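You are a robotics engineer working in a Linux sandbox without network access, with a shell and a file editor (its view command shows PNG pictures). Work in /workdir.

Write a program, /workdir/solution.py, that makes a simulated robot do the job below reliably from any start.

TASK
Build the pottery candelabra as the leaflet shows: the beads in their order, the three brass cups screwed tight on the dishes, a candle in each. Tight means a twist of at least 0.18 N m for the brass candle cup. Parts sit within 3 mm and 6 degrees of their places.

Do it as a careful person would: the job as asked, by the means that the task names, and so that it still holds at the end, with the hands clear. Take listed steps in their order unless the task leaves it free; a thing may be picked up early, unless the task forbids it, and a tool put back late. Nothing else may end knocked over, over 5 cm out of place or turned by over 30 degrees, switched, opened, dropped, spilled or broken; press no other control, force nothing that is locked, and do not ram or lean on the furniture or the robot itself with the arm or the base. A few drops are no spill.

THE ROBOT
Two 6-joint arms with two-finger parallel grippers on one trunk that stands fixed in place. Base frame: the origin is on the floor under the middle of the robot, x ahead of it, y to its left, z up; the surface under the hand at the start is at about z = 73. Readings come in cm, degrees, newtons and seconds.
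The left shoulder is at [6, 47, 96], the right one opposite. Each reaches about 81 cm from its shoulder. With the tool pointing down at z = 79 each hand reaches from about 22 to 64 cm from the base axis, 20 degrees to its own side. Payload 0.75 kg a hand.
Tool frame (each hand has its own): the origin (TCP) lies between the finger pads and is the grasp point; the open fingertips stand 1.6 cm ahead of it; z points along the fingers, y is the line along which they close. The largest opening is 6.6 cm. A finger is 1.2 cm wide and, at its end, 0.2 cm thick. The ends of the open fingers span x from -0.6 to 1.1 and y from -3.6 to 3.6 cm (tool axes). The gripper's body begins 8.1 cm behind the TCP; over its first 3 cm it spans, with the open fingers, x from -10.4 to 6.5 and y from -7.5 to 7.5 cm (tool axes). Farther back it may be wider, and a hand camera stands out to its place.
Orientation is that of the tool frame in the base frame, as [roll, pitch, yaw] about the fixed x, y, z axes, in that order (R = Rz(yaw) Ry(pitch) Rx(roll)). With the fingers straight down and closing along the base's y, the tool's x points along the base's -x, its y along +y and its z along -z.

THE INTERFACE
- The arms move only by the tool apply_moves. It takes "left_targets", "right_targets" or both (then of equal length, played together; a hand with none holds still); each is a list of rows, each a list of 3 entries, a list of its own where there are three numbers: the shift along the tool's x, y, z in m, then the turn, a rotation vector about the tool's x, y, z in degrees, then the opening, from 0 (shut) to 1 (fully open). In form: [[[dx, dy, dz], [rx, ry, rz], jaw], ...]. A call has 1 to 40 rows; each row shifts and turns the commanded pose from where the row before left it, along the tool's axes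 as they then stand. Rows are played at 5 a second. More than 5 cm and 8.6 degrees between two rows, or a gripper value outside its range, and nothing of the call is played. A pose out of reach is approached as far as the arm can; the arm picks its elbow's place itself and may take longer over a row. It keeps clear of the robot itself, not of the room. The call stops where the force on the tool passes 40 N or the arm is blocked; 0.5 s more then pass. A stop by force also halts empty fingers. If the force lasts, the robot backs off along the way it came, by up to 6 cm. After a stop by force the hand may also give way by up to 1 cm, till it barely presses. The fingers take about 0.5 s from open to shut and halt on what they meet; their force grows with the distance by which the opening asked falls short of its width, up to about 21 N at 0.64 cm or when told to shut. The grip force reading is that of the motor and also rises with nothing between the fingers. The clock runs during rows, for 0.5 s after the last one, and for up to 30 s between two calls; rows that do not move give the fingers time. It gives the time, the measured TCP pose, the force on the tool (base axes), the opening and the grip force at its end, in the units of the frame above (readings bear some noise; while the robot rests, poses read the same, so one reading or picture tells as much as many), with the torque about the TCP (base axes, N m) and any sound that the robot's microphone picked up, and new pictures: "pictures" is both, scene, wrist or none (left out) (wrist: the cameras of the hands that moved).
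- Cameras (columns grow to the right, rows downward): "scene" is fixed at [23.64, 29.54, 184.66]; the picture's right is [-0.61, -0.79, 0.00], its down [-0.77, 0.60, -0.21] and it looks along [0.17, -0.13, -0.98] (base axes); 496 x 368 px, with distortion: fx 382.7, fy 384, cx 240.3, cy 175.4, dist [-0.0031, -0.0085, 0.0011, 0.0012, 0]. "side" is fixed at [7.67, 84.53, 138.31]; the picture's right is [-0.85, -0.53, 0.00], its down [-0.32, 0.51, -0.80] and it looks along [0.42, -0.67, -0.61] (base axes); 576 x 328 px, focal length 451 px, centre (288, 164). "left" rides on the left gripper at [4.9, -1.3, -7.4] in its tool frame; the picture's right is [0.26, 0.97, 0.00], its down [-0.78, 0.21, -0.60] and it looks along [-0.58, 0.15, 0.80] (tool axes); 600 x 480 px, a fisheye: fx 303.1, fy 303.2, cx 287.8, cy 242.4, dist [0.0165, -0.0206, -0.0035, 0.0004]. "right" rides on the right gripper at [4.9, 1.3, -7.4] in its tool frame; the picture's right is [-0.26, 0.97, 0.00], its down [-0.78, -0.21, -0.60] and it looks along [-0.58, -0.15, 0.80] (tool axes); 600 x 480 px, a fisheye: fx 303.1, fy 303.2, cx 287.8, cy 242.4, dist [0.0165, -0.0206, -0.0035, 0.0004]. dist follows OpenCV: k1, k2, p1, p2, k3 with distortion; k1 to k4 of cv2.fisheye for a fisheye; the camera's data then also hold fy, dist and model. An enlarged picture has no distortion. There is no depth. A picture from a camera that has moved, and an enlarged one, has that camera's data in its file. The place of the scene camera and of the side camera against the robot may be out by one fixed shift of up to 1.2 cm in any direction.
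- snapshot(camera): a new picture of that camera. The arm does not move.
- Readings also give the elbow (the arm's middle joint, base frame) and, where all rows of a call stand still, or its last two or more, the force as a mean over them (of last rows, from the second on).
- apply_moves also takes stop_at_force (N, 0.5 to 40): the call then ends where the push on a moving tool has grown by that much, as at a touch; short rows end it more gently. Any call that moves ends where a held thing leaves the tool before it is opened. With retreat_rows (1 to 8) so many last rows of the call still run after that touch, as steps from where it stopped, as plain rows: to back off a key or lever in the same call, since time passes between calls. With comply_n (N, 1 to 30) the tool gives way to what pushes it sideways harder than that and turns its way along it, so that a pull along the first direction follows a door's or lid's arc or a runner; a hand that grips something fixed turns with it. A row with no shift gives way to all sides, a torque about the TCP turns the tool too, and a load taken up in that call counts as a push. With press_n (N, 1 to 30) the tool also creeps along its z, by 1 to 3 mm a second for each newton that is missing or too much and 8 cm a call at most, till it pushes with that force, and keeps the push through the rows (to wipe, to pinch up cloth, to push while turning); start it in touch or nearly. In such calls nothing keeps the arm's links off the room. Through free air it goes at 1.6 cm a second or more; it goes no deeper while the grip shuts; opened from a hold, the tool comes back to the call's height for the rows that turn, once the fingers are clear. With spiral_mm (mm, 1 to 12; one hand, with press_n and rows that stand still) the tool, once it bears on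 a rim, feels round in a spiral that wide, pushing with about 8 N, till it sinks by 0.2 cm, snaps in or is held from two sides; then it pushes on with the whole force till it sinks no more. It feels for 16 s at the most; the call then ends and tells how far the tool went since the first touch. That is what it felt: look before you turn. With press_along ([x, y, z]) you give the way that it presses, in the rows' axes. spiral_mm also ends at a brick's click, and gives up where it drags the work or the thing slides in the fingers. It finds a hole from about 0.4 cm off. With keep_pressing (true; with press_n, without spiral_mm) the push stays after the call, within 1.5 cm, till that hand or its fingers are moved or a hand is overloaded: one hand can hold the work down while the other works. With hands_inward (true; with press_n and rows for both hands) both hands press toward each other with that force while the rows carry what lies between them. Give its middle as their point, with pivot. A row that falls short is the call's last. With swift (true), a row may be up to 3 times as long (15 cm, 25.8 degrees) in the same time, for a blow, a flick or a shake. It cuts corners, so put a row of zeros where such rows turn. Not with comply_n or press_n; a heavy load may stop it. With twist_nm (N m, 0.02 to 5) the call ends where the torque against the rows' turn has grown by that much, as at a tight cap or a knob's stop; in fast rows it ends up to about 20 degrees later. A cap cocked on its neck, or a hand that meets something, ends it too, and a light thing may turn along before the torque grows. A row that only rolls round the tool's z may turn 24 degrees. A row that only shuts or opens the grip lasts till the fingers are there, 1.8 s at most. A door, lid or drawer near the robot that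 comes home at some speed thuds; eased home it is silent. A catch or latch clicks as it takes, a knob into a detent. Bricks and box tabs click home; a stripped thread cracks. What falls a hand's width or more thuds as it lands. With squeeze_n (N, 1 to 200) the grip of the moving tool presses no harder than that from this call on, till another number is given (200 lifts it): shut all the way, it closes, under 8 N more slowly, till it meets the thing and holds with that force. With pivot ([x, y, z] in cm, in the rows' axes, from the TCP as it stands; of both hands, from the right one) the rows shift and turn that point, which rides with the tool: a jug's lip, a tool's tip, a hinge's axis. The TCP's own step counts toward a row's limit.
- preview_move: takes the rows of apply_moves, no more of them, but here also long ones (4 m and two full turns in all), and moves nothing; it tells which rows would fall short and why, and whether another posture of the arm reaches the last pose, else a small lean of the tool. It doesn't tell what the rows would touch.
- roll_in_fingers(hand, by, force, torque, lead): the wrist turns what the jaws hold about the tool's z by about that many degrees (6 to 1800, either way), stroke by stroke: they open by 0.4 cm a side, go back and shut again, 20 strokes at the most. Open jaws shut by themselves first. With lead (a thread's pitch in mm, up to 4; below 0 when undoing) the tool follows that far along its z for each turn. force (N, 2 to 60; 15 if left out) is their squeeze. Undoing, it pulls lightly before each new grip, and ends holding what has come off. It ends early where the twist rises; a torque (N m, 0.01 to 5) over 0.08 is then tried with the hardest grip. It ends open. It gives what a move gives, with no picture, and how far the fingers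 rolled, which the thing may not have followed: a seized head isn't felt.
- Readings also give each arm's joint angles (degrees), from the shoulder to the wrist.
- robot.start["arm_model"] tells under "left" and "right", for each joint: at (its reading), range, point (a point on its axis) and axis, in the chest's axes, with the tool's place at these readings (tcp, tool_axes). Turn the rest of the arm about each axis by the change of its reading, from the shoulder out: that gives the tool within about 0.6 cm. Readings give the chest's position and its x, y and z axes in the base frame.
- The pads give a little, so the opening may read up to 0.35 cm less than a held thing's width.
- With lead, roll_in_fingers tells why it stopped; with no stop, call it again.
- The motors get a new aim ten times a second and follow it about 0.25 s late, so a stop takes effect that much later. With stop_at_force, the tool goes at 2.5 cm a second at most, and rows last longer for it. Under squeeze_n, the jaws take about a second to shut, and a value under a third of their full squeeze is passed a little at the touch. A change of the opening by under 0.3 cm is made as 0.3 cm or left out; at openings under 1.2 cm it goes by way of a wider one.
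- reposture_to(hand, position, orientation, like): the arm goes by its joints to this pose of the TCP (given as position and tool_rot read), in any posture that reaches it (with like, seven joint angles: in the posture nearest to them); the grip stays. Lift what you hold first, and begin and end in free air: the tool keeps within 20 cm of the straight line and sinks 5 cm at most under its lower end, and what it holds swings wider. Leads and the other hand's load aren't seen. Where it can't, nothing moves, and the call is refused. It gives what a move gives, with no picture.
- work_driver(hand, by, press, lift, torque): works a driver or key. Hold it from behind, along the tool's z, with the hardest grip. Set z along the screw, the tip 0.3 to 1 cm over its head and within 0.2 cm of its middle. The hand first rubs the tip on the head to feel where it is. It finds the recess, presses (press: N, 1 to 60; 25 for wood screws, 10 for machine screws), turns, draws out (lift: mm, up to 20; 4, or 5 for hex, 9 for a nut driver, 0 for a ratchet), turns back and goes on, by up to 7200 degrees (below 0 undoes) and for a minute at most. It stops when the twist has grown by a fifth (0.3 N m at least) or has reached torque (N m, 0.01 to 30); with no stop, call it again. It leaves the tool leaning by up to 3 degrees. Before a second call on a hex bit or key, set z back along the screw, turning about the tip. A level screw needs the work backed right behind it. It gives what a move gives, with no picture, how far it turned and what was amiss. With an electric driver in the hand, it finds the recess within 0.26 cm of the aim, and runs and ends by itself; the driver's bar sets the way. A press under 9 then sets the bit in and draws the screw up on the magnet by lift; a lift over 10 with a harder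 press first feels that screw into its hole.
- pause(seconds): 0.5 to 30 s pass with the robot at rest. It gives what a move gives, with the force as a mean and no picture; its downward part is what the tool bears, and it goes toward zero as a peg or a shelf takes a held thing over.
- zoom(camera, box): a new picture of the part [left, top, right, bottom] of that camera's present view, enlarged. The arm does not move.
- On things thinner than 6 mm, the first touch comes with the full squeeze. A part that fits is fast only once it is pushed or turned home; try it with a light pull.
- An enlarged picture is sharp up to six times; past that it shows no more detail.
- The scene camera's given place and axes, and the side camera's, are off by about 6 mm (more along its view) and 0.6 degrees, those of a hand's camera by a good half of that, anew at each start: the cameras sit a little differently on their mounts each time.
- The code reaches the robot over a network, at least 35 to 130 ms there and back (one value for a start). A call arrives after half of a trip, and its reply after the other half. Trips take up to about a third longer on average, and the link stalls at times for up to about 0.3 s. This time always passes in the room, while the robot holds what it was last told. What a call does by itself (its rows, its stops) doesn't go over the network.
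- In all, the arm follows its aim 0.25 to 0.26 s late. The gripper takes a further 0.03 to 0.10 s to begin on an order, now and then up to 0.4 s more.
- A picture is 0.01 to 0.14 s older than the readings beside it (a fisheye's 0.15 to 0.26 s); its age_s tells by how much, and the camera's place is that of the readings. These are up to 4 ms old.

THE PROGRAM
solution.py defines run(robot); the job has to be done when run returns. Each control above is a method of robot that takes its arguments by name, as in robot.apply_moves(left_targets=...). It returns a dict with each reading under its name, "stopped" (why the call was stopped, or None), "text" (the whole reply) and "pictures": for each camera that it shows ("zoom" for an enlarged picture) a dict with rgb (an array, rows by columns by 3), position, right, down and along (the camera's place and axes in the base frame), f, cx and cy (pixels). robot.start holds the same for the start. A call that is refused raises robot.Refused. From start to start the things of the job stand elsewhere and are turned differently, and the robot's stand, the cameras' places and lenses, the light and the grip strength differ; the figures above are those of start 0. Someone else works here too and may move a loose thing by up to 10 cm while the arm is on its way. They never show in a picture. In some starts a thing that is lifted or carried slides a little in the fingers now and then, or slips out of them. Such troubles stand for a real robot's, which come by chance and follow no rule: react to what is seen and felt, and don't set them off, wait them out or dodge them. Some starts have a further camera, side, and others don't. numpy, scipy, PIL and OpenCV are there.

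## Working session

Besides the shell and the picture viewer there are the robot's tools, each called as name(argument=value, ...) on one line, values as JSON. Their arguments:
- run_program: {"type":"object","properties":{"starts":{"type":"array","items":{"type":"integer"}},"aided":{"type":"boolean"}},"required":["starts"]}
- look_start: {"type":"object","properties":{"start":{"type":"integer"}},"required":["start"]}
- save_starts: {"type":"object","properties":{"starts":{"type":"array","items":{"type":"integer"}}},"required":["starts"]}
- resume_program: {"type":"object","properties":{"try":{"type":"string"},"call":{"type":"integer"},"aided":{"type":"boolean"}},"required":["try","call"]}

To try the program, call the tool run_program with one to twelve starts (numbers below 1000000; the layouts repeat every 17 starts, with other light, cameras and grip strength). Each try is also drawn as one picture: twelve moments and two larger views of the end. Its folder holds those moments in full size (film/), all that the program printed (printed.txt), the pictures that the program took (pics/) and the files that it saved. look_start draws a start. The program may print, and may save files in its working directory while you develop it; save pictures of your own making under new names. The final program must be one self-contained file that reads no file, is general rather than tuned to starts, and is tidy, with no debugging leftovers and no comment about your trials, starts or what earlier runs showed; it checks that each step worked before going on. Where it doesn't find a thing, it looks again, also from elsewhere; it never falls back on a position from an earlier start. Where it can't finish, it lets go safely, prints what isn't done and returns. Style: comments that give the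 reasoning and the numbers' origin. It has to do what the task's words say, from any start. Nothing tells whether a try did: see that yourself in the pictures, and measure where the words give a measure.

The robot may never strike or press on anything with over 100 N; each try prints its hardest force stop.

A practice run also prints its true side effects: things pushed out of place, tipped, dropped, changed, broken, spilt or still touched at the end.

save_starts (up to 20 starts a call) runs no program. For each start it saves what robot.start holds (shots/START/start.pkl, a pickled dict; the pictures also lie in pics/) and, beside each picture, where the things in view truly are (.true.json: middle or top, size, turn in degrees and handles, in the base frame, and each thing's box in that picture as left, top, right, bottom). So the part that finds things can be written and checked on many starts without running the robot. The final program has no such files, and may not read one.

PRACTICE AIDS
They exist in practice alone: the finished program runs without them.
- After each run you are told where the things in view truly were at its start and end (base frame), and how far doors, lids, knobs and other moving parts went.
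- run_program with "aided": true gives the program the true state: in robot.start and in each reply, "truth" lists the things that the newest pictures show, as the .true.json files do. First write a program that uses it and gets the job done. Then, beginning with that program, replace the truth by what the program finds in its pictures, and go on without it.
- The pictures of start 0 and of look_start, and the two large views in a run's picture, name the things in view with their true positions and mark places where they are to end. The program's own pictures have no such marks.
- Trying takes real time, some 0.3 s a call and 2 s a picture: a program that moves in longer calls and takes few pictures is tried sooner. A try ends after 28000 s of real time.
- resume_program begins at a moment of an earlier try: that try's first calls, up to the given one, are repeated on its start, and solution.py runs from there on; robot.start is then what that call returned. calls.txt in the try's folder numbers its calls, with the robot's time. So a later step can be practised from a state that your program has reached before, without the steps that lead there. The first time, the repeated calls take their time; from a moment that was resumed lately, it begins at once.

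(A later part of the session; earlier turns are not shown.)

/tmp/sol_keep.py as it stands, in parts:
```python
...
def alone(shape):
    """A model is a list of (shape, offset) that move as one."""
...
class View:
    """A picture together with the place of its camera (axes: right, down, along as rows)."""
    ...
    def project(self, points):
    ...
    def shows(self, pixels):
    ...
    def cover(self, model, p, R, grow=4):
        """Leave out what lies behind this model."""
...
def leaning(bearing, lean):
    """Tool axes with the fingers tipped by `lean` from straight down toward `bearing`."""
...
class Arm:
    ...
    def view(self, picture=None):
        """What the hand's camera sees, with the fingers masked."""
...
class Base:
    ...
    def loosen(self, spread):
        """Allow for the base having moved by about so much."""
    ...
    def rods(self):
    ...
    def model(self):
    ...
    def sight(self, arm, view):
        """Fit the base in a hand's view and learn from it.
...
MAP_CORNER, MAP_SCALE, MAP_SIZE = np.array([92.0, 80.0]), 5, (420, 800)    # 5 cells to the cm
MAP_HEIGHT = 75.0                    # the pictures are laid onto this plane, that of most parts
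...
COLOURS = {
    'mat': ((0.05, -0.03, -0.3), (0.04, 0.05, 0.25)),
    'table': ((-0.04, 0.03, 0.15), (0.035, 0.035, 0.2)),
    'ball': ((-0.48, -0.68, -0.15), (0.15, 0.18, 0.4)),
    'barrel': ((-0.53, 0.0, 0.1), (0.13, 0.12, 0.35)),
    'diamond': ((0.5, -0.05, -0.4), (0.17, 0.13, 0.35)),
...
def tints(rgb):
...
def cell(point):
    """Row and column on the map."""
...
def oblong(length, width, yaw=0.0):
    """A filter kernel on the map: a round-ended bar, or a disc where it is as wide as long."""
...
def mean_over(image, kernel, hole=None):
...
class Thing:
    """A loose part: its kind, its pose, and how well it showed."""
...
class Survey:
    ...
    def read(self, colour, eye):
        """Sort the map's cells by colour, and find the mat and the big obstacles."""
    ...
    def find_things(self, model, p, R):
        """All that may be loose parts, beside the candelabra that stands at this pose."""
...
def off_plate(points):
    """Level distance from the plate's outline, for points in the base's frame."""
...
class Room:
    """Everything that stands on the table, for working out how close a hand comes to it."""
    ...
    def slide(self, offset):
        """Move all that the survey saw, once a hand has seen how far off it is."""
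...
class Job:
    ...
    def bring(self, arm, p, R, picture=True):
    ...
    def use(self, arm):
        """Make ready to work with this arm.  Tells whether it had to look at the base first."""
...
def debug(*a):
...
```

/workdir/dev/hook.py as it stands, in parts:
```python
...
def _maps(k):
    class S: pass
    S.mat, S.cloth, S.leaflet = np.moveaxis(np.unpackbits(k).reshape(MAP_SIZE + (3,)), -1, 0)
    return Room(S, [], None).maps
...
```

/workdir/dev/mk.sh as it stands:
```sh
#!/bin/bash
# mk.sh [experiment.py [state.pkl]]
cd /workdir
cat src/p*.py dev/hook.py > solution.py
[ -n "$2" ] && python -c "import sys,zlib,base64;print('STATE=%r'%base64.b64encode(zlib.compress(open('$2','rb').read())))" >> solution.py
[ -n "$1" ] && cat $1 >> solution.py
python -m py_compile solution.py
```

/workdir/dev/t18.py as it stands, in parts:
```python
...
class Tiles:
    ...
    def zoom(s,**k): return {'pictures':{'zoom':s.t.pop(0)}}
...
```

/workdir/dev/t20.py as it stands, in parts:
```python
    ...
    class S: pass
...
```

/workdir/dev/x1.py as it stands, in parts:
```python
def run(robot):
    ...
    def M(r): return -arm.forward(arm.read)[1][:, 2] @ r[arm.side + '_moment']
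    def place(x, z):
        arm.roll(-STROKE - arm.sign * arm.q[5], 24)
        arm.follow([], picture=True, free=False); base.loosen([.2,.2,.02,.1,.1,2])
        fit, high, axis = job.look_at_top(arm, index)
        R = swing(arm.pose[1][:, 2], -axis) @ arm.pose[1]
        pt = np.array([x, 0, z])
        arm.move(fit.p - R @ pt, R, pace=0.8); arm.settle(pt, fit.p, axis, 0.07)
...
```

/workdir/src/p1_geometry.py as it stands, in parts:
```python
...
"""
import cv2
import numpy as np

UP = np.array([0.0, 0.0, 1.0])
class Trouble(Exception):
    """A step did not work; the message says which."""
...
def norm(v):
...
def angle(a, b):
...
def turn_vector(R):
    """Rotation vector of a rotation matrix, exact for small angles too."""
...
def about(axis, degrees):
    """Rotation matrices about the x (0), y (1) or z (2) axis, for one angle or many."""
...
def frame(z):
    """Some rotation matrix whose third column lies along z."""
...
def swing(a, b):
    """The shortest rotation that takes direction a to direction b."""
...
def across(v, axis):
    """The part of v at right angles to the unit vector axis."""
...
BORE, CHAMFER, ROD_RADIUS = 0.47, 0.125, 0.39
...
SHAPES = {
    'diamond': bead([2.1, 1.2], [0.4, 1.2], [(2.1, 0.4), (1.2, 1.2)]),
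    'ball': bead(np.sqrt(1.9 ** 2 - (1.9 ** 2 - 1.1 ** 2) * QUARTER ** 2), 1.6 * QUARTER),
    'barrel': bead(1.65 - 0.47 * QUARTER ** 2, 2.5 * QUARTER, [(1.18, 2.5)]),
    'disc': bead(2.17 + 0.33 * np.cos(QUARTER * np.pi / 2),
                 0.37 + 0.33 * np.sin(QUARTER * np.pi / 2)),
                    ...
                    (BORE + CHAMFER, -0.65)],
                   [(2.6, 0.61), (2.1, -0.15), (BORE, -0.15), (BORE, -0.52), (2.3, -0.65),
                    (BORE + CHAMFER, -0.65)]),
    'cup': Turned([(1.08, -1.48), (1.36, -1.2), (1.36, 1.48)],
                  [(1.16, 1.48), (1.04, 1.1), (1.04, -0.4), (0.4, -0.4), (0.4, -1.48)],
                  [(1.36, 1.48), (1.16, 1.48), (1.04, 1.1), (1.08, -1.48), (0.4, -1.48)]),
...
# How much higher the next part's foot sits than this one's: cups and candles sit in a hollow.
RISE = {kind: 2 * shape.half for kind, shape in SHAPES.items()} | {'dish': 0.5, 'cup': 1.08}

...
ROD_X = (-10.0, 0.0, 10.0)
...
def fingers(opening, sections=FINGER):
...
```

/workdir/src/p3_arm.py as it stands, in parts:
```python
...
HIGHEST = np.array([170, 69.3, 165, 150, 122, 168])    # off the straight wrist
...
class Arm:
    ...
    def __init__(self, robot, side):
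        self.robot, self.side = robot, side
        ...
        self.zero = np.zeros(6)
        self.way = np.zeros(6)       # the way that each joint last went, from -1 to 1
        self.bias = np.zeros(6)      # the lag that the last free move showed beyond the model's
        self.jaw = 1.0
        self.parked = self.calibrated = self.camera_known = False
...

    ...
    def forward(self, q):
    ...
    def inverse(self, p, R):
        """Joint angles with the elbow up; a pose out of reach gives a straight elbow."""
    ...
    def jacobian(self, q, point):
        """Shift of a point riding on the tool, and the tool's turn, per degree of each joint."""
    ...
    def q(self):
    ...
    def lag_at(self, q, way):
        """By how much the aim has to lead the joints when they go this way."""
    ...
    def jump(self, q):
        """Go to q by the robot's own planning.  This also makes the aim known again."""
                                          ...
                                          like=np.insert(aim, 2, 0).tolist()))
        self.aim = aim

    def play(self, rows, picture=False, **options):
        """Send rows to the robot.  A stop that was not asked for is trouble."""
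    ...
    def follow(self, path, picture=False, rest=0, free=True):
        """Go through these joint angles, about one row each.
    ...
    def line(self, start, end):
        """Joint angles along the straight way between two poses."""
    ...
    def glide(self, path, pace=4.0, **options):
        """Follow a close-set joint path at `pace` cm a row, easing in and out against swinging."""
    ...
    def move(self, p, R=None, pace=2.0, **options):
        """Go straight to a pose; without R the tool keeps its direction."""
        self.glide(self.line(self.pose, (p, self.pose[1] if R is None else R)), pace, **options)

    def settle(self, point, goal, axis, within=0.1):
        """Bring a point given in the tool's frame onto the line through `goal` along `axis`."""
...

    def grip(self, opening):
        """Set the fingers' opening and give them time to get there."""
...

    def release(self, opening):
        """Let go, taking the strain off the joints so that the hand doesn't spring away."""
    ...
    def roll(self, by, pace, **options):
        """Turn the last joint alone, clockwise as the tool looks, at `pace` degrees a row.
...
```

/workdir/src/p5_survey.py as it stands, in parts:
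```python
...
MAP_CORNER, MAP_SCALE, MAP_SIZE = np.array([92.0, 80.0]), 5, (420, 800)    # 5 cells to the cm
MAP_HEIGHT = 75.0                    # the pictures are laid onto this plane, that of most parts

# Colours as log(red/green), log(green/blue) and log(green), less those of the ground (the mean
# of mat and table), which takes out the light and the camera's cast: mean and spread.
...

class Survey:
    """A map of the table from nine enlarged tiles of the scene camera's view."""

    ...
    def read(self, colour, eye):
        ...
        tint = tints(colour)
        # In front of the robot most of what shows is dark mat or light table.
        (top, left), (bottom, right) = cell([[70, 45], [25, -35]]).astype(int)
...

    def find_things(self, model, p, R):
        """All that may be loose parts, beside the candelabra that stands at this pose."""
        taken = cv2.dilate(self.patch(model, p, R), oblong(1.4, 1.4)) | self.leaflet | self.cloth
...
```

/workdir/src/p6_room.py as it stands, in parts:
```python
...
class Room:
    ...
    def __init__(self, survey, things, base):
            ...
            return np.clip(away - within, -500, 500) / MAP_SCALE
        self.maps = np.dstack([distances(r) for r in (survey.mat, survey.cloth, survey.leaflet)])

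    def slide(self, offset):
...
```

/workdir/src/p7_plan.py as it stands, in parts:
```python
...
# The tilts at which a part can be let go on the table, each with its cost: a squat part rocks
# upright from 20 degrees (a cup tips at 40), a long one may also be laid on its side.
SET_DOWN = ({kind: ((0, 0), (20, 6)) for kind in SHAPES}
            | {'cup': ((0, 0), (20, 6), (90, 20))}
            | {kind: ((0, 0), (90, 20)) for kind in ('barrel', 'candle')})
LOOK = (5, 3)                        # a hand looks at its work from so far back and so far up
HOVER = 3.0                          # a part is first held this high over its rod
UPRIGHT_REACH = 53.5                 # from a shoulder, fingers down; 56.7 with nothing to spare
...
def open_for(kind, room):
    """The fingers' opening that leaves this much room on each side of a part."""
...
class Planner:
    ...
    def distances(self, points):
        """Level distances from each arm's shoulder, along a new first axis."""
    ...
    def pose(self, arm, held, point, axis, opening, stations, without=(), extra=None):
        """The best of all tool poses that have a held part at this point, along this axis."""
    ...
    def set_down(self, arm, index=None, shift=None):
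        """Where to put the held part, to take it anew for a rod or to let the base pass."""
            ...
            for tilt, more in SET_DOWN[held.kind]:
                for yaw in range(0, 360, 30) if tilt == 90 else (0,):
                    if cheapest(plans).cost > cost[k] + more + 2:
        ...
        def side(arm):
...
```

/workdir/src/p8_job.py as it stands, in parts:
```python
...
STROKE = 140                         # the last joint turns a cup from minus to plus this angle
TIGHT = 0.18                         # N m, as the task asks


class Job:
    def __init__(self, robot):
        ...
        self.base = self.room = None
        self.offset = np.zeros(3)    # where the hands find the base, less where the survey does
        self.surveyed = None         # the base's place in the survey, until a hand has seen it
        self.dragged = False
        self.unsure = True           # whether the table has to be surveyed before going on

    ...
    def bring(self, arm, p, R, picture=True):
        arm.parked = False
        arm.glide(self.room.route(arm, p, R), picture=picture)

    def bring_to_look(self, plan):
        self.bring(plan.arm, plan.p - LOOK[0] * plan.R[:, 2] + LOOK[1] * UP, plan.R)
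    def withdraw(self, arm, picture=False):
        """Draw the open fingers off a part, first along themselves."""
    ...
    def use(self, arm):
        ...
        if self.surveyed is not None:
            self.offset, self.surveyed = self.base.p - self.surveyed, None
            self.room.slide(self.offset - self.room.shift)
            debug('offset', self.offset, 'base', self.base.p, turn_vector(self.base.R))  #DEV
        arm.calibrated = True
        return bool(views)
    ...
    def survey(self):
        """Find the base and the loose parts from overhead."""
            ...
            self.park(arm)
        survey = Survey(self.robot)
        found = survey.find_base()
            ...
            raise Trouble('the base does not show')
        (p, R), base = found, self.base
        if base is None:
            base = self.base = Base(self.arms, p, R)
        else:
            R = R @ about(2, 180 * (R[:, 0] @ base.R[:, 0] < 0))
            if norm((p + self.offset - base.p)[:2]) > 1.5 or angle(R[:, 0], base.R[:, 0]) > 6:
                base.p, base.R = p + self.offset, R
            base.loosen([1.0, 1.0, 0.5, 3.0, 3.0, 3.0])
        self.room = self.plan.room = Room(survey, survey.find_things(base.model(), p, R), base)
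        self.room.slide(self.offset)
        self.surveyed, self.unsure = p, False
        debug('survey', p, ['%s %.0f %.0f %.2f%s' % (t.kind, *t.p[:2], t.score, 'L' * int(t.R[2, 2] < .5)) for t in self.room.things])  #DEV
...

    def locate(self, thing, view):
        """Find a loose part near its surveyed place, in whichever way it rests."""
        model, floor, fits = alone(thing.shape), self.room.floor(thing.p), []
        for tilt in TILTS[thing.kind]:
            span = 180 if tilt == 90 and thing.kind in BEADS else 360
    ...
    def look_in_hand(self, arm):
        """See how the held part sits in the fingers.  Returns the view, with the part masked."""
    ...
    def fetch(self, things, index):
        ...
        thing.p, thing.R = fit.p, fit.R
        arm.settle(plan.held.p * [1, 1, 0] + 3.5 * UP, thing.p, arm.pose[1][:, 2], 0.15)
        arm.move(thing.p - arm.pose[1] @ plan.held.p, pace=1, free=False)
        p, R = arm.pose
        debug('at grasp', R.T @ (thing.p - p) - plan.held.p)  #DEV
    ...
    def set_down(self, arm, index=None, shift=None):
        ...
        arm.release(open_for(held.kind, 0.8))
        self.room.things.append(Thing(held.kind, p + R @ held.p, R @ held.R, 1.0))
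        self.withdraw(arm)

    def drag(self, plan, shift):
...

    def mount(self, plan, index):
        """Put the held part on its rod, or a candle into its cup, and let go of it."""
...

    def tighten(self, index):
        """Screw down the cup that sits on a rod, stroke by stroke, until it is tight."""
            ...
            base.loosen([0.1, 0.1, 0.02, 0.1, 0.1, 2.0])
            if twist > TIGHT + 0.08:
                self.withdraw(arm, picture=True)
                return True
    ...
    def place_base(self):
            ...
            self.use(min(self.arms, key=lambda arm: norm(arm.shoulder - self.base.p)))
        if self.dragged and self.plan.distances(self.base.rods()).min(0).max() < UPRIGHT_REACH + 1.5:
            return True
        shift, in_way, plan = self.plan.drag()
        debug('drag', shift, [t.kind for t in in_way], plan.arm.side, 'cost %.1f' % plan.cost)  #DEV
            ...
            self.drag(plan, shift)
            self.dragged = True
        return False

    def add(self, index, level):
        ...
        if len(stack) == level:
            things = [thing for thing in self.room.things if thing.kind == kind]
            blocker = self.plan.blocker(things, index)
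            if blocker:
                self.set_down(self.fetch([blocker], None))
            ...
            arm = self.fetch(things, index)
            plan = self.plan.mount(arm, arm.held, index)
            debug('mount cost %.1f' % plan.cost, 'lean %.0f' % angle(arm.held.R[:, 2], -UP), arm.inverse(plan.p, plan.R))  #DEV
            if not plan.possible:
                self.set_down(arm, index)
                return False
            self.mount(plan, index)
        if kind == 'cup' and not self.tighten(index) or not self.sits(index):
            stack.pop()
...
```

View /workdir/v/m.png

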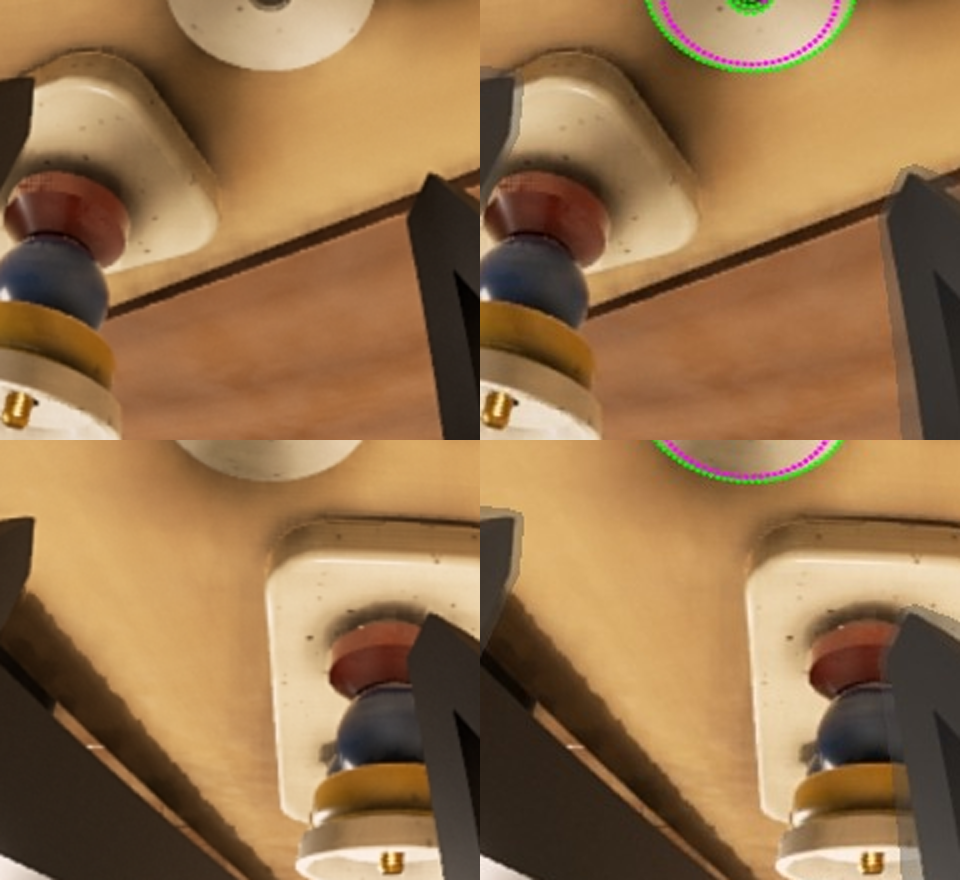

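```bash
cd /workdir && cp -r src /tmp/src_v1 && python - <<'E'
import re
def sub(fn, a, b):
    s=open(fn).read(); assert s.count(a)==1, (fn, a[:50], s.count(a)); open(fn,'w').write(s.replace(a,b))
g='src/p1_geometry.py'
sub(g,"""[(2.6, 0.61), (2.1, -0.15), (BORE, -0.15), (BORE, -0.52), (2.3, -0.65),
                    (BORE + CHAMFER, -0.65)]),""","""[(2.6, 0.61), (2.1, -0.15), (BORE, -0.15), (BORE, -0.52),
                    (BORE + CHAMFER, -0.65)]),""")
sub(g,"(1.04, 1.1), (1.04, -0.4), (0.4, -0.4), (0.4, -1.48)]","(1.04, 1.1), (1.04, -0.2), (0.4, -0.2), (0.4, -1.48)]")
sub(g,"'cup': 1.08}","'cup': 1.28}")
a='src/p3_arm.py'
sub(a,"""        self.way = np.zeros(6)
        self.aim = self.read + self.lag_at(self.q, 0)
""","""        self.way = np.zeros(6)
        self.aim, self.aim_known = self.read + self.lag_at(self.q, 0), False
""")
sub(a,"""        self.aim = aim

""","""        self.aim, self.aim_known = aim, True

""")
sub(a,"""        self.glide(self.line(self.pose, (p, self.pose[1] if R is None else R)), pace, **options)
""","""        path = self.line(self.pose, (p, self.pose[1] if R is None else R))
        if np.abs(np.diff(path, axis=0)).max() > 40:
            raise Trouble(f'the {self.side} wrist would have to flip over')
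        self.glide(path, pace, **options)
""")
s=open(a).read()
i=s.index("    def settle("); j=s.index("    def grip(")
s=s[:i]+'''    def miss(self, point, goal):
        """The way from a point given in the tool's frame to a goal."""
        p, R = self.pose
        return goal - p - R @ point

    def steer(self, point, goal, axis, step, free=True):
        """Take a step along `axis`, and edge a point of the tool toward the line through `goal`.

        The wrist does the edging: the big joints stick and overshoot when they are reversed.
        """
        p, R = self.pose
        sideways = frame(axis)[:, :2].T
        joints = np.array([[0.05, 0, 0, 0, 0, 0], [0, 0, 0, 0, 0.5, 0],
                           [0, 0, 0, 1, 0, -np.cos(np.radians(self.q[4]))]]).T
        J = sideways @ self.jacobian(self.q, p + R @ point)[:3] @ joints
        edge = J.T @ np.linalg.solve(J @ J.T + 0.02 ** 2 * np.eye(2),
                                     sideways @ self.miss(point, goal))
        self.follow([self.inverse(p + step * axis, R) + 0.7 * joints @ edge], free=free)

    def settle(self, point, goal, axis, within):
        """Bring a point of the tool onto the line through `goal` along `axis`."""
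        for _ in range(4):
            if norm(across(self.miss(point, goal), axis)) > within:
                self.steer(point, goal, axis, 0)
        debug('settle %.2f' % norm(across(self.miss(point, goal), axis)))  #DEV

    def thread(self, point, goal, axis, depth):
        """Lower a point of the tool through `goal` to this depth.  Tells whether it got there."""
        aim, held_up = np.inf, 0
        for _ in range(24):
            miss = self.miss(point, goal)
            height = -miss @ axis
            debug('    thread', frame(axis).T @ -miss, held_up, self.reply[self.side + '_wrist_force'])  #DEV
            if height < -depth or held_up > 6 or norm(across(miss, axis)) > 0.9:
                break
            # Leading by 0.4 cm pushes with some 6 N; more would swing a part in the fingers.
            aim = height - 0.3 if height > 0.4 else max(min(aim, height) - 0.22, height - 0.4)
            held_up += aim <= height - 0.4
            # Caught on a chamfer, it is edged round in a small circle until it slips in.
            aside = 0.25 * (held_up > 1) * frame(axis) @ about(2, 135 * held_up)[:, 0]
            self.steer(point, goal + aside, axis, aim - height, free=height > 0.4)
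        return height < -depth and norm(across(miss, axis)) < 0.45

'''+s[j:]
open(a,'w').write(s)
p='src/p7_plan.py'
sub(p,"""# upright from 20 degrees (a cup tips at 40), a long one may also be laid on its side.
SET_DOWN = ({kind: ((0, 0), (20, 6)) for kind in SHAPES}
            | {'cup': ((0, 0), (20, 6), (90, 20))}
""","""# upright from 20 degrees (a cup tips at 40), a long one may also be laid on its side, and a dish
# that is stood on its rim falls onto its foot.
SET_DOWN = ({kind: ((0, 0), (20, 6)) for kind in SHAPES}
            | {'cup': ((0, 0), (20, 6), (90, 20)), 'dish': ((0, 0), (20, 6), (70, 20))}
""")
sub(p,"for yaw in range(0, 360, 30) if tilt == 90 else (0,):","for yaw in range(0, 360, 30) if tilt > 45 else (0,):")
j='src/p8_job.py'
sub(j,"""        arm.parked = False
        arm.glide(""","""        arm.parked = False
        if not arm.aim_known:
            arm.jump(arm.q)
        arm.glide(""")
sub(j,"""            self.offset, self.surveyed = self.base.p - self.surveyed, None
            self.room.slide(self.offset - self.room.shift)
            debug('offset', self.offset, 'base', self.base.p, turn_vector(self.base.R))  #DEV
""","""            if not any(self.base.stacks):                  # the survey places a bare plate best
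                self.room.slide(self.base.p - self.surveyed - self.room.shift)
            self.surveyed = None
            debug('offset', self.room.shift, 'base', self.base.p, turn_vector(self.base.R))  #DEV
""")
sub(j,"""        self.offset = np.zeros(3)    # where the hands find the base, less where the survey does
""","")
sub(j,"""        (p, R), base = found, self.base
""","""        (p, R), base = found, self.base
        shift = self.room.shift if self.room else np.zeros(3)
""")
sub(j,"""            if norm((p + self.offset - base.p)[:2]) > 1.5 or angle(R[:, 0], base.R[:, 0]) > 6:
                base.p, base.R = p + self.offset, R
            base.loosen([1.0, 1.0, 0.5, 3.0, 3.0, 3.0])
        self.room = self.plan.room = Room(survey, survey.find_things(base.model(), p, R), base)
        self.room.slide(self.offset)
""","""            # Stacks on the plate shift its surveyed place by up to 2.5 cm.
            moved = norm((p + shift - base.p)[:2]) > (3.5 if any(base.stacks) else 1.5)
            if moved or angle(R[:, 0], base.R[:, 0]) > 6:
                base.p, base.R = p + shift, R
            base.loosen([1.5, 1.5, 0.5, 3.0, 3.0, 3.0])
        things = survey.find_things(base.model(), base.p - shift, base.R)
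        self.room = self.plan.room = Room(survey, things, base)
        self.room.slide(shift)
""")
sub(j,"""        arm.settle(plan.held.p * [1, 1, 0] + 3.5 * UP, thing.p, arm.pose[1][:, 2], 0.15)
        arm.move(thing.p - arm.pose[1] @ plan.held.p, pace=1, free=False)
""","""        arm.move(thing.p - arm.pose[1] @ (plan.held.p + 1.9 * UP), pace=1)
        for short in (1.0, 0.0):
            axis = arm.pose[1][:, 2]
            arm.settle(plan.held.p, thing.p, axis, 0.2)
            arm.steer(plan.held.p, thing.p, axis, arm.miss(plan.held.p, thing.p) @ axis - short,
                      free=short > 0)
""")
sub(j,"""        self.room.things.append(Thing(held.kind, p + R @ held.p, R @ held.R, 1.0))
""","""        self.room.things.append(Thing(held.kind, p + R @ held.p, R @ held.R, 1.0))
        self.unsure |= 45 < angle(axis, UP) < 85           # it falls over to one side
""")
s=open(j).read()
i=s.index("    def mount(self, plan, index):"); k=s.index("    def tighten(")
s=s[:i]+'''    def present(self, arm, index):
        """Hold a part just over its place.  Returns the base's pose as the hand then sees it,
        or None if that can't be done with this grip."""
        base, held = self.base, arm.held
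        middle = np.array([ROD_X[index], 0, base.mouth(index, held.kind) + held.shape.half])
        for _ in range(4):
            plan, planned = self.plan.mount(arm, held, index), held.R[:, 2]
            debug('mount cost %.1f' % plan.cost, 'lean %.0f' % angle(arm.held.R[:, 2], -UP), arm.inverse(plan.p, plan.R))  #DEV
            if not plan.possible:
                return None
            R = self.wound_back(arm, plan.p, plan.R) if held.kind == 'cup' else plan.R
            seen = base.p, base.R
            for height, go in ((HOVER, partial(self.bring, arm)),
                               (1.3, partial(arm.move, pace=1, picture=True)),
                               (0.9, partial(arm.move, pace=1))):
                R = swing(R @ held.R[:, 2], seen[1][:, 2]) @ R
                go(seen[0] + seen[1] @ (middle + height * UP) - R @ held.p, R)
                if height < 1:
                    return seen
                seen = base.sight(arm, self.look_in_hand(arm))
                if angle(planned, held.R[:, 2]) > 3:       # it has swung in the fingers
                    break
        raise Trouble(f'the {held.kind} does not stay put in the fingers')

    def mount(self, arm, index):
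        """Put the held part on its rod, or a candle into its cup, and let go of it.

        Returns False, with the part still in the hand, if it has to be gripped another way.
        """
        base, held = self.base, arm.held
        kind, half = held.kind, held.shape.half
        try:
            for _ in range(3):
                seen = self.present(arm, index)
                if not seen:
                    return False
                axis, foot = seen[1][:, 2], held.p - half * held.R[:, 2]
                mouth = seen[0] + seen[1] @ [ROD_X[index], 0, base.mouth(index, kind)]
                # The chamfers end 0.22 cm down; a cup goes 0.4 cm before its thread bears.
                entered = arm.thread(foot, mouth, axis, 0.31 if kind == 'cup' else 0.5)
                debug('entered', entered)  #DEV
                base.loosen([0.3, 0.3, 0.03, 0.2, 0.2, 1.5])
                if entered:
                    break
                arm.move(arm.pose[0] + 2 * axis, pace=1)
            else:
                raise Trouble(f'the {kind} does not go on')
            # A cup is pressed onto its thread and a candle home; the others drop the last 0.2 cm.
            seat = base.seat(index, kind) - half - base.mouth(index, kind)
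            end = {'cup': -0.65, 'candle': seat - 0.45}.get(kind, seat + 0.2)
            arm.move(arm.pose[0] + (arm.miss(foot, mouth) @ axis + end) * axis, pace=0.8, free=False)
            debug('down', seen[1].T @ -arm.miss(foot, mouth), '%.2f' % seat, arm.reply[arm.side + '_wrist_force'])  #DEV
            if kind == 'cup':
                self.stroke(arm)
            else:
                arm.release(open_for(kind, 0.6))
                self.withdraw(arm, picture=True)
            return True
        finally:
            if arm.held is None:     # one that has slipped out may be in its place all the same
                base.stacks[index].append(kind)

    # ---- the cups

    @staticmethod
    def wound_back(arm, p, R):
        """The tool's axes with the last joint turned back to the beginning of a stroke."""
        return arm.forward(np.r_[arm.inverse(p, R)[:5], -STROKE * arm.sign])[1]

    def stroke(self, arm):
        """Turn the held cup on by one stroke and let go.  Returns the twist that it reached."""
        q6 = arm.q[5]  #DEV
        twists = [arm.roll(STROKE - arm.sign * arm.q[5], 12, twist_nm=0.12)]
        debug('stroke %.2f' % twists[0], 'turned %.1f' % (arm.sign * (arm.q[5] - q6)), arm.pose[0], arm.reply[arm.side + '_wrist_force'], arm.opening)  #DEV
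        reached = 0.0
        if arm.reply['stopped'] or twists[0] > 0.15:
            # At its seat it is turned on in small steps.  The fingers slip on it from 0.2 to
            # 0.35 N m and would walk off it in a long slide, hence no more than 40 degrees.
            # One reading scatters by 0.035 N m, so three are averaged.
            while len(twists) < 17 and arm.sign * arm.q[5] < HIGHEST[5] - 3 and reached < FIRM:
                twists.append(arm.roll(2.5, 3))
                if len(twists) > 3:
                    reached = max(reached, np.mean(twists[-3:]) - WRIST_FRICTION)
            debug('  steps', np.array(twists), 'reached %.3f' % reached)  #DEV
        # The fingers open under load: to take the strain off first might twist the cup back.
        arm.held = None
        arm.grip(open_for('cup', 0.5))
        return reached

'''+s[k:]
open(j,'w').write(s)
sub(j,"""            if twist > TIGHT + 0.08:
""","""            if twist > TIGHT + 0.025:
""")
sub(j,"""TIGHT = 0.18                         # N m, as the task asks
""","""TIGHT = 0.18                         # N m, as the task asks
FIRM = 1.4 * TIGHT                   # what is aimed at, where the grip allows it
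WRIST_FRICTION = 0.03                # N m that the last joint reads when it turns in free air
""")
sub(j,"""            plan = self.plan.mount(arm, arm.held, index)
            debug('mount cost %.1f' % plan.cost, 'lean %.0f' % angle(arm.held.R[:, 2], -UP), arm.inverse(plan.p, plan.R))  #DEV
            if not plan.possible:
                self.set_down(arm, index)
                return False
            self.mount(plan, index)
""","""            if not self.mount(arm, index):
                self.set_down(arm, index)
                return False
""")
sub(j,"""        if self.dragged and self.plan.distances(self.base.rods()).min(0).max() < UPRIGHT_REACH + 1.5:
            return True
""","""        near = self.plan.distances(self.base.rods()).min(0).max() < UPRIGHT_REACH + 1.5
        # It turns as it is pulled, and may end up on the mat's edge after all.
        if near and self.drags >= (1 if angle(self.base.R[:, 2], UP) < 1.5 else 2):
            return True
""")
sub(j,"            self.dragged = True\n","            self.drags += 1\n")
sub(j,"        self.dragged = False\n","        self.drags = 0\n")
sub(g,'''import cv2
''','''from functools import partial

import cv2
''')
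E
grep -n "tilt\|offset" runs/017_start2/debug.txt | grep offset; grep -n "offset" runs/017_start26/debug.txt | head -3; grep -B3 -A3 "TROUBLE\|left the tool" runs/017_start2/debug.txt | cut -c1-200
```

```text
16:[16 31s] offset [-0.31 -0.47  0.05] base [49.05 -0.55 75.78] [  0.36  -0.85 -89.8 ]
69:[56 118s] offset [-0.98 -0.2   0.31] base [33.73  1.3  75.14] [   2.36   -0.06 -109.97]
774:[410 815s] offset [-0.99 -0.16  0.38] base [33.72  1.34 75.21] [   2.92   -0.21 -109.99]
16:[16 32s] offset [ 0.25 -1.94  0.08] base [35.39  5.13 74.91] [   3.24   -1.37 -100.36]
46:[43 89s] offset [ 0.27 -1.88 -0.4 ] base [30.6   0.79 74.43] [ -0.13   0.05 -99.73]
469:[238 469s] offset [ 0.28 -2.71 -0.17] base [30.61  0.76 74.66] [  -0.55   -0.28 -100.3 ]
[395 798s]   follow right 5 miss [ 0.03  0.04  0.01  0.17 -0.15  0.31] xyz [-0.03 -0.06  0.03] F [-0.1, -0.5, -2.1] 
[395 798s] in hand cup 0.73 [ 0.04 -0.01  1.27] [-0.1  -0.01  0.04] turn [ 0.55 -0.59 -0.  ] gap 2.73
[395 798s] mount cost 1.6 lean 0 [60.65 43.12 57.84 -0.49 76.65  0.28]
[396 800s] stopped stopped in row 7 (right hand): the held thing left the tool; the commanded pose is now the measured one
[396 800s] TROUBLE stopped in row 7 (right hand): the held thing left the tool
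[397 801s]   follow right 1 miss [0. 0. 0. 0. 0. 0.] xyz [0. 0. 0.] F [-1.2, -0.4, -0.3] touch
[398 803s]   follow right 0 miss [ 0.03 -0.01  0.02  0.11  0.01 -0.03] xyz [ 0.02 -0.05  0.  ] F [0.3, 0.8, -0.1] touch
[399 806s]   follow right 14 miss [ 1.48  0.46 -0.98 -1.19 -0.08  1.69] xyz [ 0.19 -0.53 -0.29] F [0.8, 2.4, 1.6] 
```

```bash
cd /workdir && cat > dev/sub.py <<'E'
def sub(fn, a, b):
    import glob
    fn=glob.glob('/workdir/src/p%s_*.py'%fn)[0] if isinstance(fn,int) else fn
    s=open(fn).read(); assert s.count(a)==1, (fn, a[:60], s.count(a)); open(fn,'w').write(s.replace(a,b))
def between(fn, a, b, new):
    import glob
    fn=glob.glob('/workdir/src/p%s_*.py'%fn)[0]
    s=open(fn).read(); i=s.index(a); j=s.index(b,i) if b else len(s); open(fn,'w').write(s[:i]+new+s[j:])
E
python - <<'E'
exec(open('dev/sub.py').read())
between(3,"        aim, held_up = np.inf, 0\n","    def grip(",'''        last, held_up = np.inf, 0
        for _ in range(24):
            miss = self.miss(point, goal)
            height, off = -miss @ axis, norm(across(miss, axis))
            stuck, last = last - height < 0.08, height
            held_up += stuck
            debug('    thread', frame(axis).T @ -miss, held_up, self.reply[self.side + '_wrist_force'])  #DEV
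            if height < -depth or held_up > 7 or off > 0.9:
                break
            # A step of 0.4 cm pushes with some 6 N; much more would swing a part in the fingers.
            # Caught on a chamfer, it is edged round in a small circle until it slips in.
            aside = 0.25 * (stuck and held_up > 1) * frame(axis) @ about(2, 135 * held_up)[:, 0]
            self.steer(point, goal + aside, axis, -0.25 - stuck * (0.08 + 0.03 * held_up),
                       free=height > 0.4)
        return height < -depth and off < 0.45

''')
sub(8,"""            # Stacks on the plate shift its surveyed place by up to 2.5 cm.
            moved = norm((p + shift - base.p)[:2]) > (3.5 if any(base.stacks) else 1.5)
            if moved or angle(R[:, 0], base.R[:, 0]) > 6:
""","""            if norm((p + shift - base.p)[:2]) > 2 or angle(R[:, 0], base.R[:, 0]) > 6:
""")
sub(8,"""        things = survey.find_things(base.model(), base.p - shift, base.R)
        self.room = self.plan.room = Room(survey, things, base)
""","""        self.room = self.plan.room = Room(survey, survey.find_things(base.model(), p, R), base)
""")
sub(8,"""            if arm.held is None:     # one that has slipped out may be in its place all the same
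                base.stacks[index].append(kind)
""","""            # One that has slipped out over the rod may be in its place all the same.
            if arm.held is None and norm((arm.pose[0] - base.rods()[index])[:2]) < 9:
                base.stacks[index].append(kind)
""")
between(5,"class Survey:","        # In front of the robot most",'''def overhead_tiles(robot):
    """The scene camera's view as nine enlarged tiles that overlap a little."""
    height, width = robot.start['pictures']['scene']['rgb'].shape[:2]
    tiles = []
    for column, row in np.ndindex(3, 3):
        box = (np.array([column, row] * 2) * 0.32 + [0, 0, 0.36, 0.36]) * ([width, height] * 2)
        picture = robot.zoom(camera='scene', box=[round(side) for side in box])['pictures']['zoom']
        tiles.append(View(picture, np.array(picture['position']),
                          np.array([picture[k] for k in ('right', 'down', 'along')])))
    return tiles


class Survey:
    """A map of the table from views that were taken at one place, sorted by colour.

    `regions` are the maps of the mat, the cloth and the leaflet, where they are known already.
    """

    def __init__(self, tiles, regions=None):
        self.tiles, self.eye = tiles, tiles[0].eye
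        cells = np.moveaxis(np.indices(MAP_SIZE), 0, -1)
        plane = np.dstack([MAP_CORNER - cells / MAP_SCALE, np.full(MAP_SIZE, MAP_HEIGHT)])
        colour, total = np.zeros(MAP_SIZE + (3,), np.float32), np.zeros(MAP_SIZE, np.float32)
        for tile in tiles:
            pixels = tile.project(plane).astype(np.float32)
            inside = np.minimum(pixels, np.array(tile.mask.shape[::-1]) - 1 - pixels).min(-1)
            weight = np.clip(inside, 0, 40) * tile.shows(pixels) * (angle(self.eye - plane, UP) < 60)
            colour += cv2.remap(tile.smooth, pixels, None, cv2.INTER_LINEAR) * weight[..., None]
            total += weight
        colour /= np.maximum(total, 1e-6)[..., None]
        self.colour = colour  #DEV
        tint = tints(colour)
''')
between(5,"        # In front of the robot most","    def place(",'''        sample = tint[MIDDLE][colour[MIDDLE][..., 0] > 0][::9]
        grounds = np.percentile(sample, [25, 80], axis=0)
        grounds[:, :2] = np.median(sample[:, :2], axis=0)
        for _ in range(5):
            nearer = norm((sample[:, None] - grounds) * [1, 1, 0.25]).argmin(1)
            grounds = np.array([np.median(sample[nearer == i], axis=0) for i in (0, 1)])
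        tint -= grounds.mean(0)
        odds = {name: np.exp(-0.5 * (((tint - mean) / spread) ** 2).sum(-1)) / np.prod(spread)
                for name, (mean, spread) in COLOURS.items()}
        total = sum(odds.values()) + 0.02
        self.share = {name: (odd / total).astype(np.float32) for name, odd in odds.items()}
        self.ground = self.share['mat'] + self.share['table']
        self.regions = regions or self.find_regions(tint[..., 2] < -0.05)
        self.mat, self.cloth, self.leaflet = self.regions

    def find_regions(self, dark):
        def large(share, width):
            """Where a colour fills patches at least this wide."""
            patch = (mean_over(share, oblong(1.5, 1.5)) > 0.5).astype(np.uint8)
            patch = cv2.morphologyEx(patch, cv2.MORPH_CLOSE, oblong(1.5, 1.5))
            return cv2.morphologyEx(patch, cv2.MORPH_OPEN, oblong(width, width))
        cloth = large(self.share['cloth'] + self.share['diamond'], 5.5)
        far = np.arange(MAP_SIZE[0])[:, None] < cell([68, 0])[0]       # beyond the work
        leaflet = large((1 - self.ground) * far, 9)
        leaflet &= mean_over(self.share['dish'], oblong(12, 12)) > 0.15
        # The mat is the dark patch in the middle; parts on it may have bitten off corners.
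        dark = (cv2.blur(self.share['mat'] * dark, (3, 3)) > 0.5).astype(np.uint8)
        _, patches = cv2.connectedComponents(cv2.morphologyEx(dark, cv2.MORPH_OPEN, oblong(2, 2)))
        middle = patches[MIDDLE]
        cells = np.argwhere(patches == np.bincount(middle[middle > 0], minlength=2).argmax())
        mat = np.zeros(MAP_SIZE, np.uint8)
        if len(cells):
            corners = cv2.boxPoints(cv2.minAreaRect(cells[:, ::-1].astype(np.float32)))
            cv2.fillPoly(mat, [np.round(corners).astype(np.int32)], 1)
        return mat, cloth, leaflet

''')
sub(5,"""MAP_HEIGHT = 75.0                    # the pictures are laid onto this plane, that of most parts
""","""MAP_HEIGHT = 75.0                    # the pictures are laid onto this plane, that of most parts
MIDDLE = np.s_[110:335, 175:575]     # x 25 to 70, y -35 to 45: mostly dark mat or light table
""")
sub(5,'''    def find_things(self, model, p, R):
''','''    def count_as_ground(self, model, p, R):
        """Make the pale plate part of the ground, so that a coloured part shows on it."""
        plate = cv2.dilate(self.patch(model, p, R), oblong(1.4, 1.4))
        for name in ('dish', 'candle', 'other'):
            self.ground += self.share[name] * plate
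            self.share[name] *= 1 - plate

    def find_things(self, model, p, R):
''')
sub(6,"""        self.maps = np.dstack([distances(r) for r in (survey.mat, survey.cloth, survey.leaflet)])
""","""        self.regions = survey.regions
        self.maps = np.dstack([distances(region) for region in self.regions])
""")
sub(8,"Survey(self.robot)","Survey(overhead_tiles(self.robot))")
sub(8,'''    def locate(self, thing, view):
        """Find a loose part near its surveyed place, in whichever way it rests."""
        model, floor, fits = alone(thing.shape), self.room.floor(thing.p), []
''','''    def look_around(self, kind):
        """Look for a part with the hands' cameras, which see behind what hides it from overhead."""
        base, room = self.base, self.room
        for side, bearing in ((0, -60), (1, 60), (0, -15), (1, 15), (0, 20), (1, -20)):
            arm = self.arms[side]
            self.use(arm)
            arm.jaw = 1.0
            self.bring(arm, arm.shoulder + about(2, bearing) @ [34, 0, 5], leaning(bearing, 0))
            survey = Survey([arm.view()], room.regions)
            survey.count_as_ground(base.model()[:1], base.p, base.R)
            things = survey.find_things(base.model()[1:], base.p, base.R)
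            debug('look around', ['%s %.0f %.0f %.2f' % (t.kind, *t.p[:2], t.score) for t in things])  #DEV
            found = [thing for thing in things if thing.kind == kind and thing.score > 0.5
                     and all(norm(thing.p - p) > 3 for p in self.plan.failures)]
            room.things = found + [thing for thing in room.things
                                   if all(norm(thing.p - new.p) > 3 for new in found)]
            if found:
                return

    def locate(self, thing, view):
        """Find a loose part near its surveyed place, in whichever way it rests."""
        base, model, fits = self.base, alone(thing.shape), []
        on_plate = off_plate((thing.p - base.p) @ base.R) < 0
        floor = base.p[2] if on_plate else self.room.floor(thing.p)
        view.cover(base.model()[1:], base.p, base.R)
''')
sub(8,"""            things = [thing for thing in self.room.things if thing.kind == kind]
            blocker = self.plan.blocker(things, index)
""","""            if len(self.plan.failures) > 1 or not self.loose(kind):
                self.look_around(kind)
            things = self.loose(kind)
            blocker = self.plan.blocker(things, index)
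""")
sub(8,'''    def look_around(self, kind):
''','''    def loose(self, kind):
        """The loose parts of this kind that a hand may reach: 78 cm from a shoulder at most."""
        return [thing for thing in self.room.things
                if thing.kind == kind and self.plan.distances(thing.p).min() < 78]

    def look_around(self, kind):
''')
s=open('dev/hook.py').read()
s=s.replace("    S.mat, S.cloth, S.leaflet = np.moveaxis(np.unpackbits(k).reshape(MAP_SIZE + (3,)), -1, 0)","    S.regions = tuple(np.moveaxis(np.unpackbits(k).reshape(MAP_SIZE + (3,)), -1, 0))")
open('dev/hook.py','w').write(s)
E
bash dev/mk.sh; cat dev/t18.py; cat dev/t20.py
```

```text
exec(open('dev/env.py').read())
class Tiles:
    def __init__(s,run):
        L=load(run); s.t=[pic(l) for l in L if l['tag']=='tile']; s.start={'pictures':{'scene':{'rgb':np.zeros((368,496,3))}}}
    def zoom(s,**k): return {'pictures':{'zoom':s.t.pop(0)}}
def drawsurvey(S,things,B=None):
    im=S.colour[...,::-1].astype(np.uint8).copy()
    for m,c in ((S.mat,(255,255,0)),(S.cloth,(0,255,255)),(S.leaflet,(255,0,255))): cv2.drawContours(im,cv2.findContours(m,cv2.RETR_LIST,cv2.CHAIN_APPROX_NONE)[0],-1,c,1)
    for t in things:
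        r,c=S.shown_at(t.p).astype(int); cv2.putText(im,'%s %.2f'%(t.kind[:4],t.score),(int(c)-20,int(r)-12),0,.4,(255,255,255),1,cv2.LINE_AA); cv2.circle(im,(int(c),int(r)),2,(0,255,0),-1)
    if B is not None:
        for x in (-14,0,14): r,c=S.shown_at(B[0]+B[1][:,0]*x).astype(int); cv2.circle(im,(int(c),int(r)),3,(255,0,0),-1)
    return im
if __name__=='__main__':
  out=[]
  for run in sorted(glob.glob('runs/00[457]_*')):
    r=Tiles(run)
    if not r.t: continue
    t0=time.time(); S=Survey(r); t1=time.time(); B=S.find_base(); t2=time.time(); th=S.find_things(BARE_BASE,*B); t3=time.time()
    s=int(run.split('start')[1]); T=json.load(open(f'shots/{s%17}/pics/000_scene.true.json'))['things']
    off=B[0][:2]-T[0]['centre'][:2]; err=[]
    for t in T[1:]:
        k={'drip':'dish','beeswax':'candle'}.get(t['name'].split()[0],t['name'].split()[0]); c=[x for x in th if x.kind==k]
        err.append(min(norm(x.p[:2]-off-t['centre'][:2]) for x in c) if c else 99)
    print(s,'t %.1f %.1f %.1f'%(t1-t0,t2-t1,t3-t2),'off',off,'max err %.1f'%max(err),{k:' '.join('%.2f%s'%(x.score,'L'*int(x.R[2,2]<.5)) for x in th if x.kind==k) for k in SHAPES})
    out.append(drawsurvey(S,th,B))
  mont(out[:6],2,800); mont(out[6:],2,800,out='v/m2.png')
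# planner dry run on surveyed layouts
__name__='x'
exec(open('dev/t18.py').read())
import pickle
def dry(run):
    s=int(run.split('start')[1]); r=Tiles(run)
    if not r.t: return
    fn='dev/sv_%d.pkl'%s
    if not os.path.exists(fn):
        S=Survey(r); B=S.find_base(); th=S.find_things(BARE_BASE,*B)
        pickle.dump((S.mat,S.cloth,S.leaflet,B,[(t.kind,t.p,t.R,t.score) for t in th]),open(fn,'wb'))
    class S: pass
    S.mat,S.cloth,S.leaflet,B,th=pickle.load(open(fn,'rb')); th=[Thing(*t) for t in th]
    off=np.r_[json.load(open(f'shots/{s%17}/pics/000_scene.true.json'))['things'][0]['centre'][:2]-B[0][:2],0]; B=(B[0]+off,B[1])
    robot=Fake(pickle.load(open('shots/0/start.pkl','rb'))); arms=[Arm(robot,h) for h in ('left','right')]
    base=Base(arms,*B); P=Planner(arms); room=P.room=Room(S,th,base); room.slide(off); out=[]
    def go(arm,p,R): arm.read=arm.inverse(p,R); arm.parked=False; arms[1-arms.index(arm)].parked=True
    def fetch(things,index):
        pl=P.grasp(things,index)
        if not pl.possible: raise Trouble('no grasp')
        go(pl.arm,pl.p,pl.R); pl.arm.held=pl.held; room.things.remove(pl.thing); out.append('%s:%s(%.0f,%.0f)L%.0f c%.0f'%(pl.arm.side[0],pl.thing.kind,*pl.thing.p[:2],angle(pl.held.R[:,2],-UP),pl.cost)); return pl.arm
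    def down(arm,index=None,shift=None):
        pl=P.set_down(arm,index,shift)
        if not pl.possible: raise Trouble('no spot')
        h=arm.held; room.things.append(Thing(h.kind,pl.p+pl.R@h.p,pl.R@h.R,1)); arm.held=None; out.append('-> (%.0f,%.0f)%s c%.0f'%(*room.things[-1].p[:2],'L'*int(room.things[-1].R[2,2]<.5),pl.cost))
    t0=time.time()
    try:
        for k in range(8):
            shift,way,pl=P.drag(); out.append('drag %s+%s yaw %.0f %s c%.0f'%(base.p[:2],shift[:2],base.yaw,pl.arm.side,pl.cost))
            if not way: break
            down(fetch(way[:1],None),shift=shift)
        base.p=base.p+shift; base.p[2]=room.floor(base.p)+1.83
        for kinds in LEAFLET:
            out.append('\n  ')
            for i in (0,2,1):
                for k in range(6):
                    bl=P.blocker([t for t in room.things if t.kind==kinds[i]],i)
                    if bl: out.append('BLOCK'); down(fetch([bl],None)); continue
                    arm=fetch([t for t in room.things if t.kind==kinds[i]],i); pl=P.mount(arm,arm.held,i)
                    if pl.possible: base.stacks[i].append(kinds[i]); arm.held=None; out.append('m%.0f |'%pl.cost); break
                    down(arm,i)
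                else: raise Trouble('loops')
    except Trouble as e:
        out.append('TROUBLE %s'%e)
        for t in room.things[:0]:
            for arm in arms:
                for lean in (50,55,60,65,70,75):
                    h=gripped(t.kind,lean); R=leaning(arm.bearing(t.p),lean); p=t.p-R@h.p
                    print(t.kind,t.p,arm.side,lean,'spare %.1f'%arm.spare(p,R),room.arm_gaps(arm,arm.inverse(p,R),4,[t]))
    print(s,'%.0fs'%(time.time()-t0),' '.join(out))
for run in sorted(glob.glob('runs/00[457]_*')):
    if len(sys.argv)<2 or run.split('start')[1] in sys.argv[1:]: dry(run)
```

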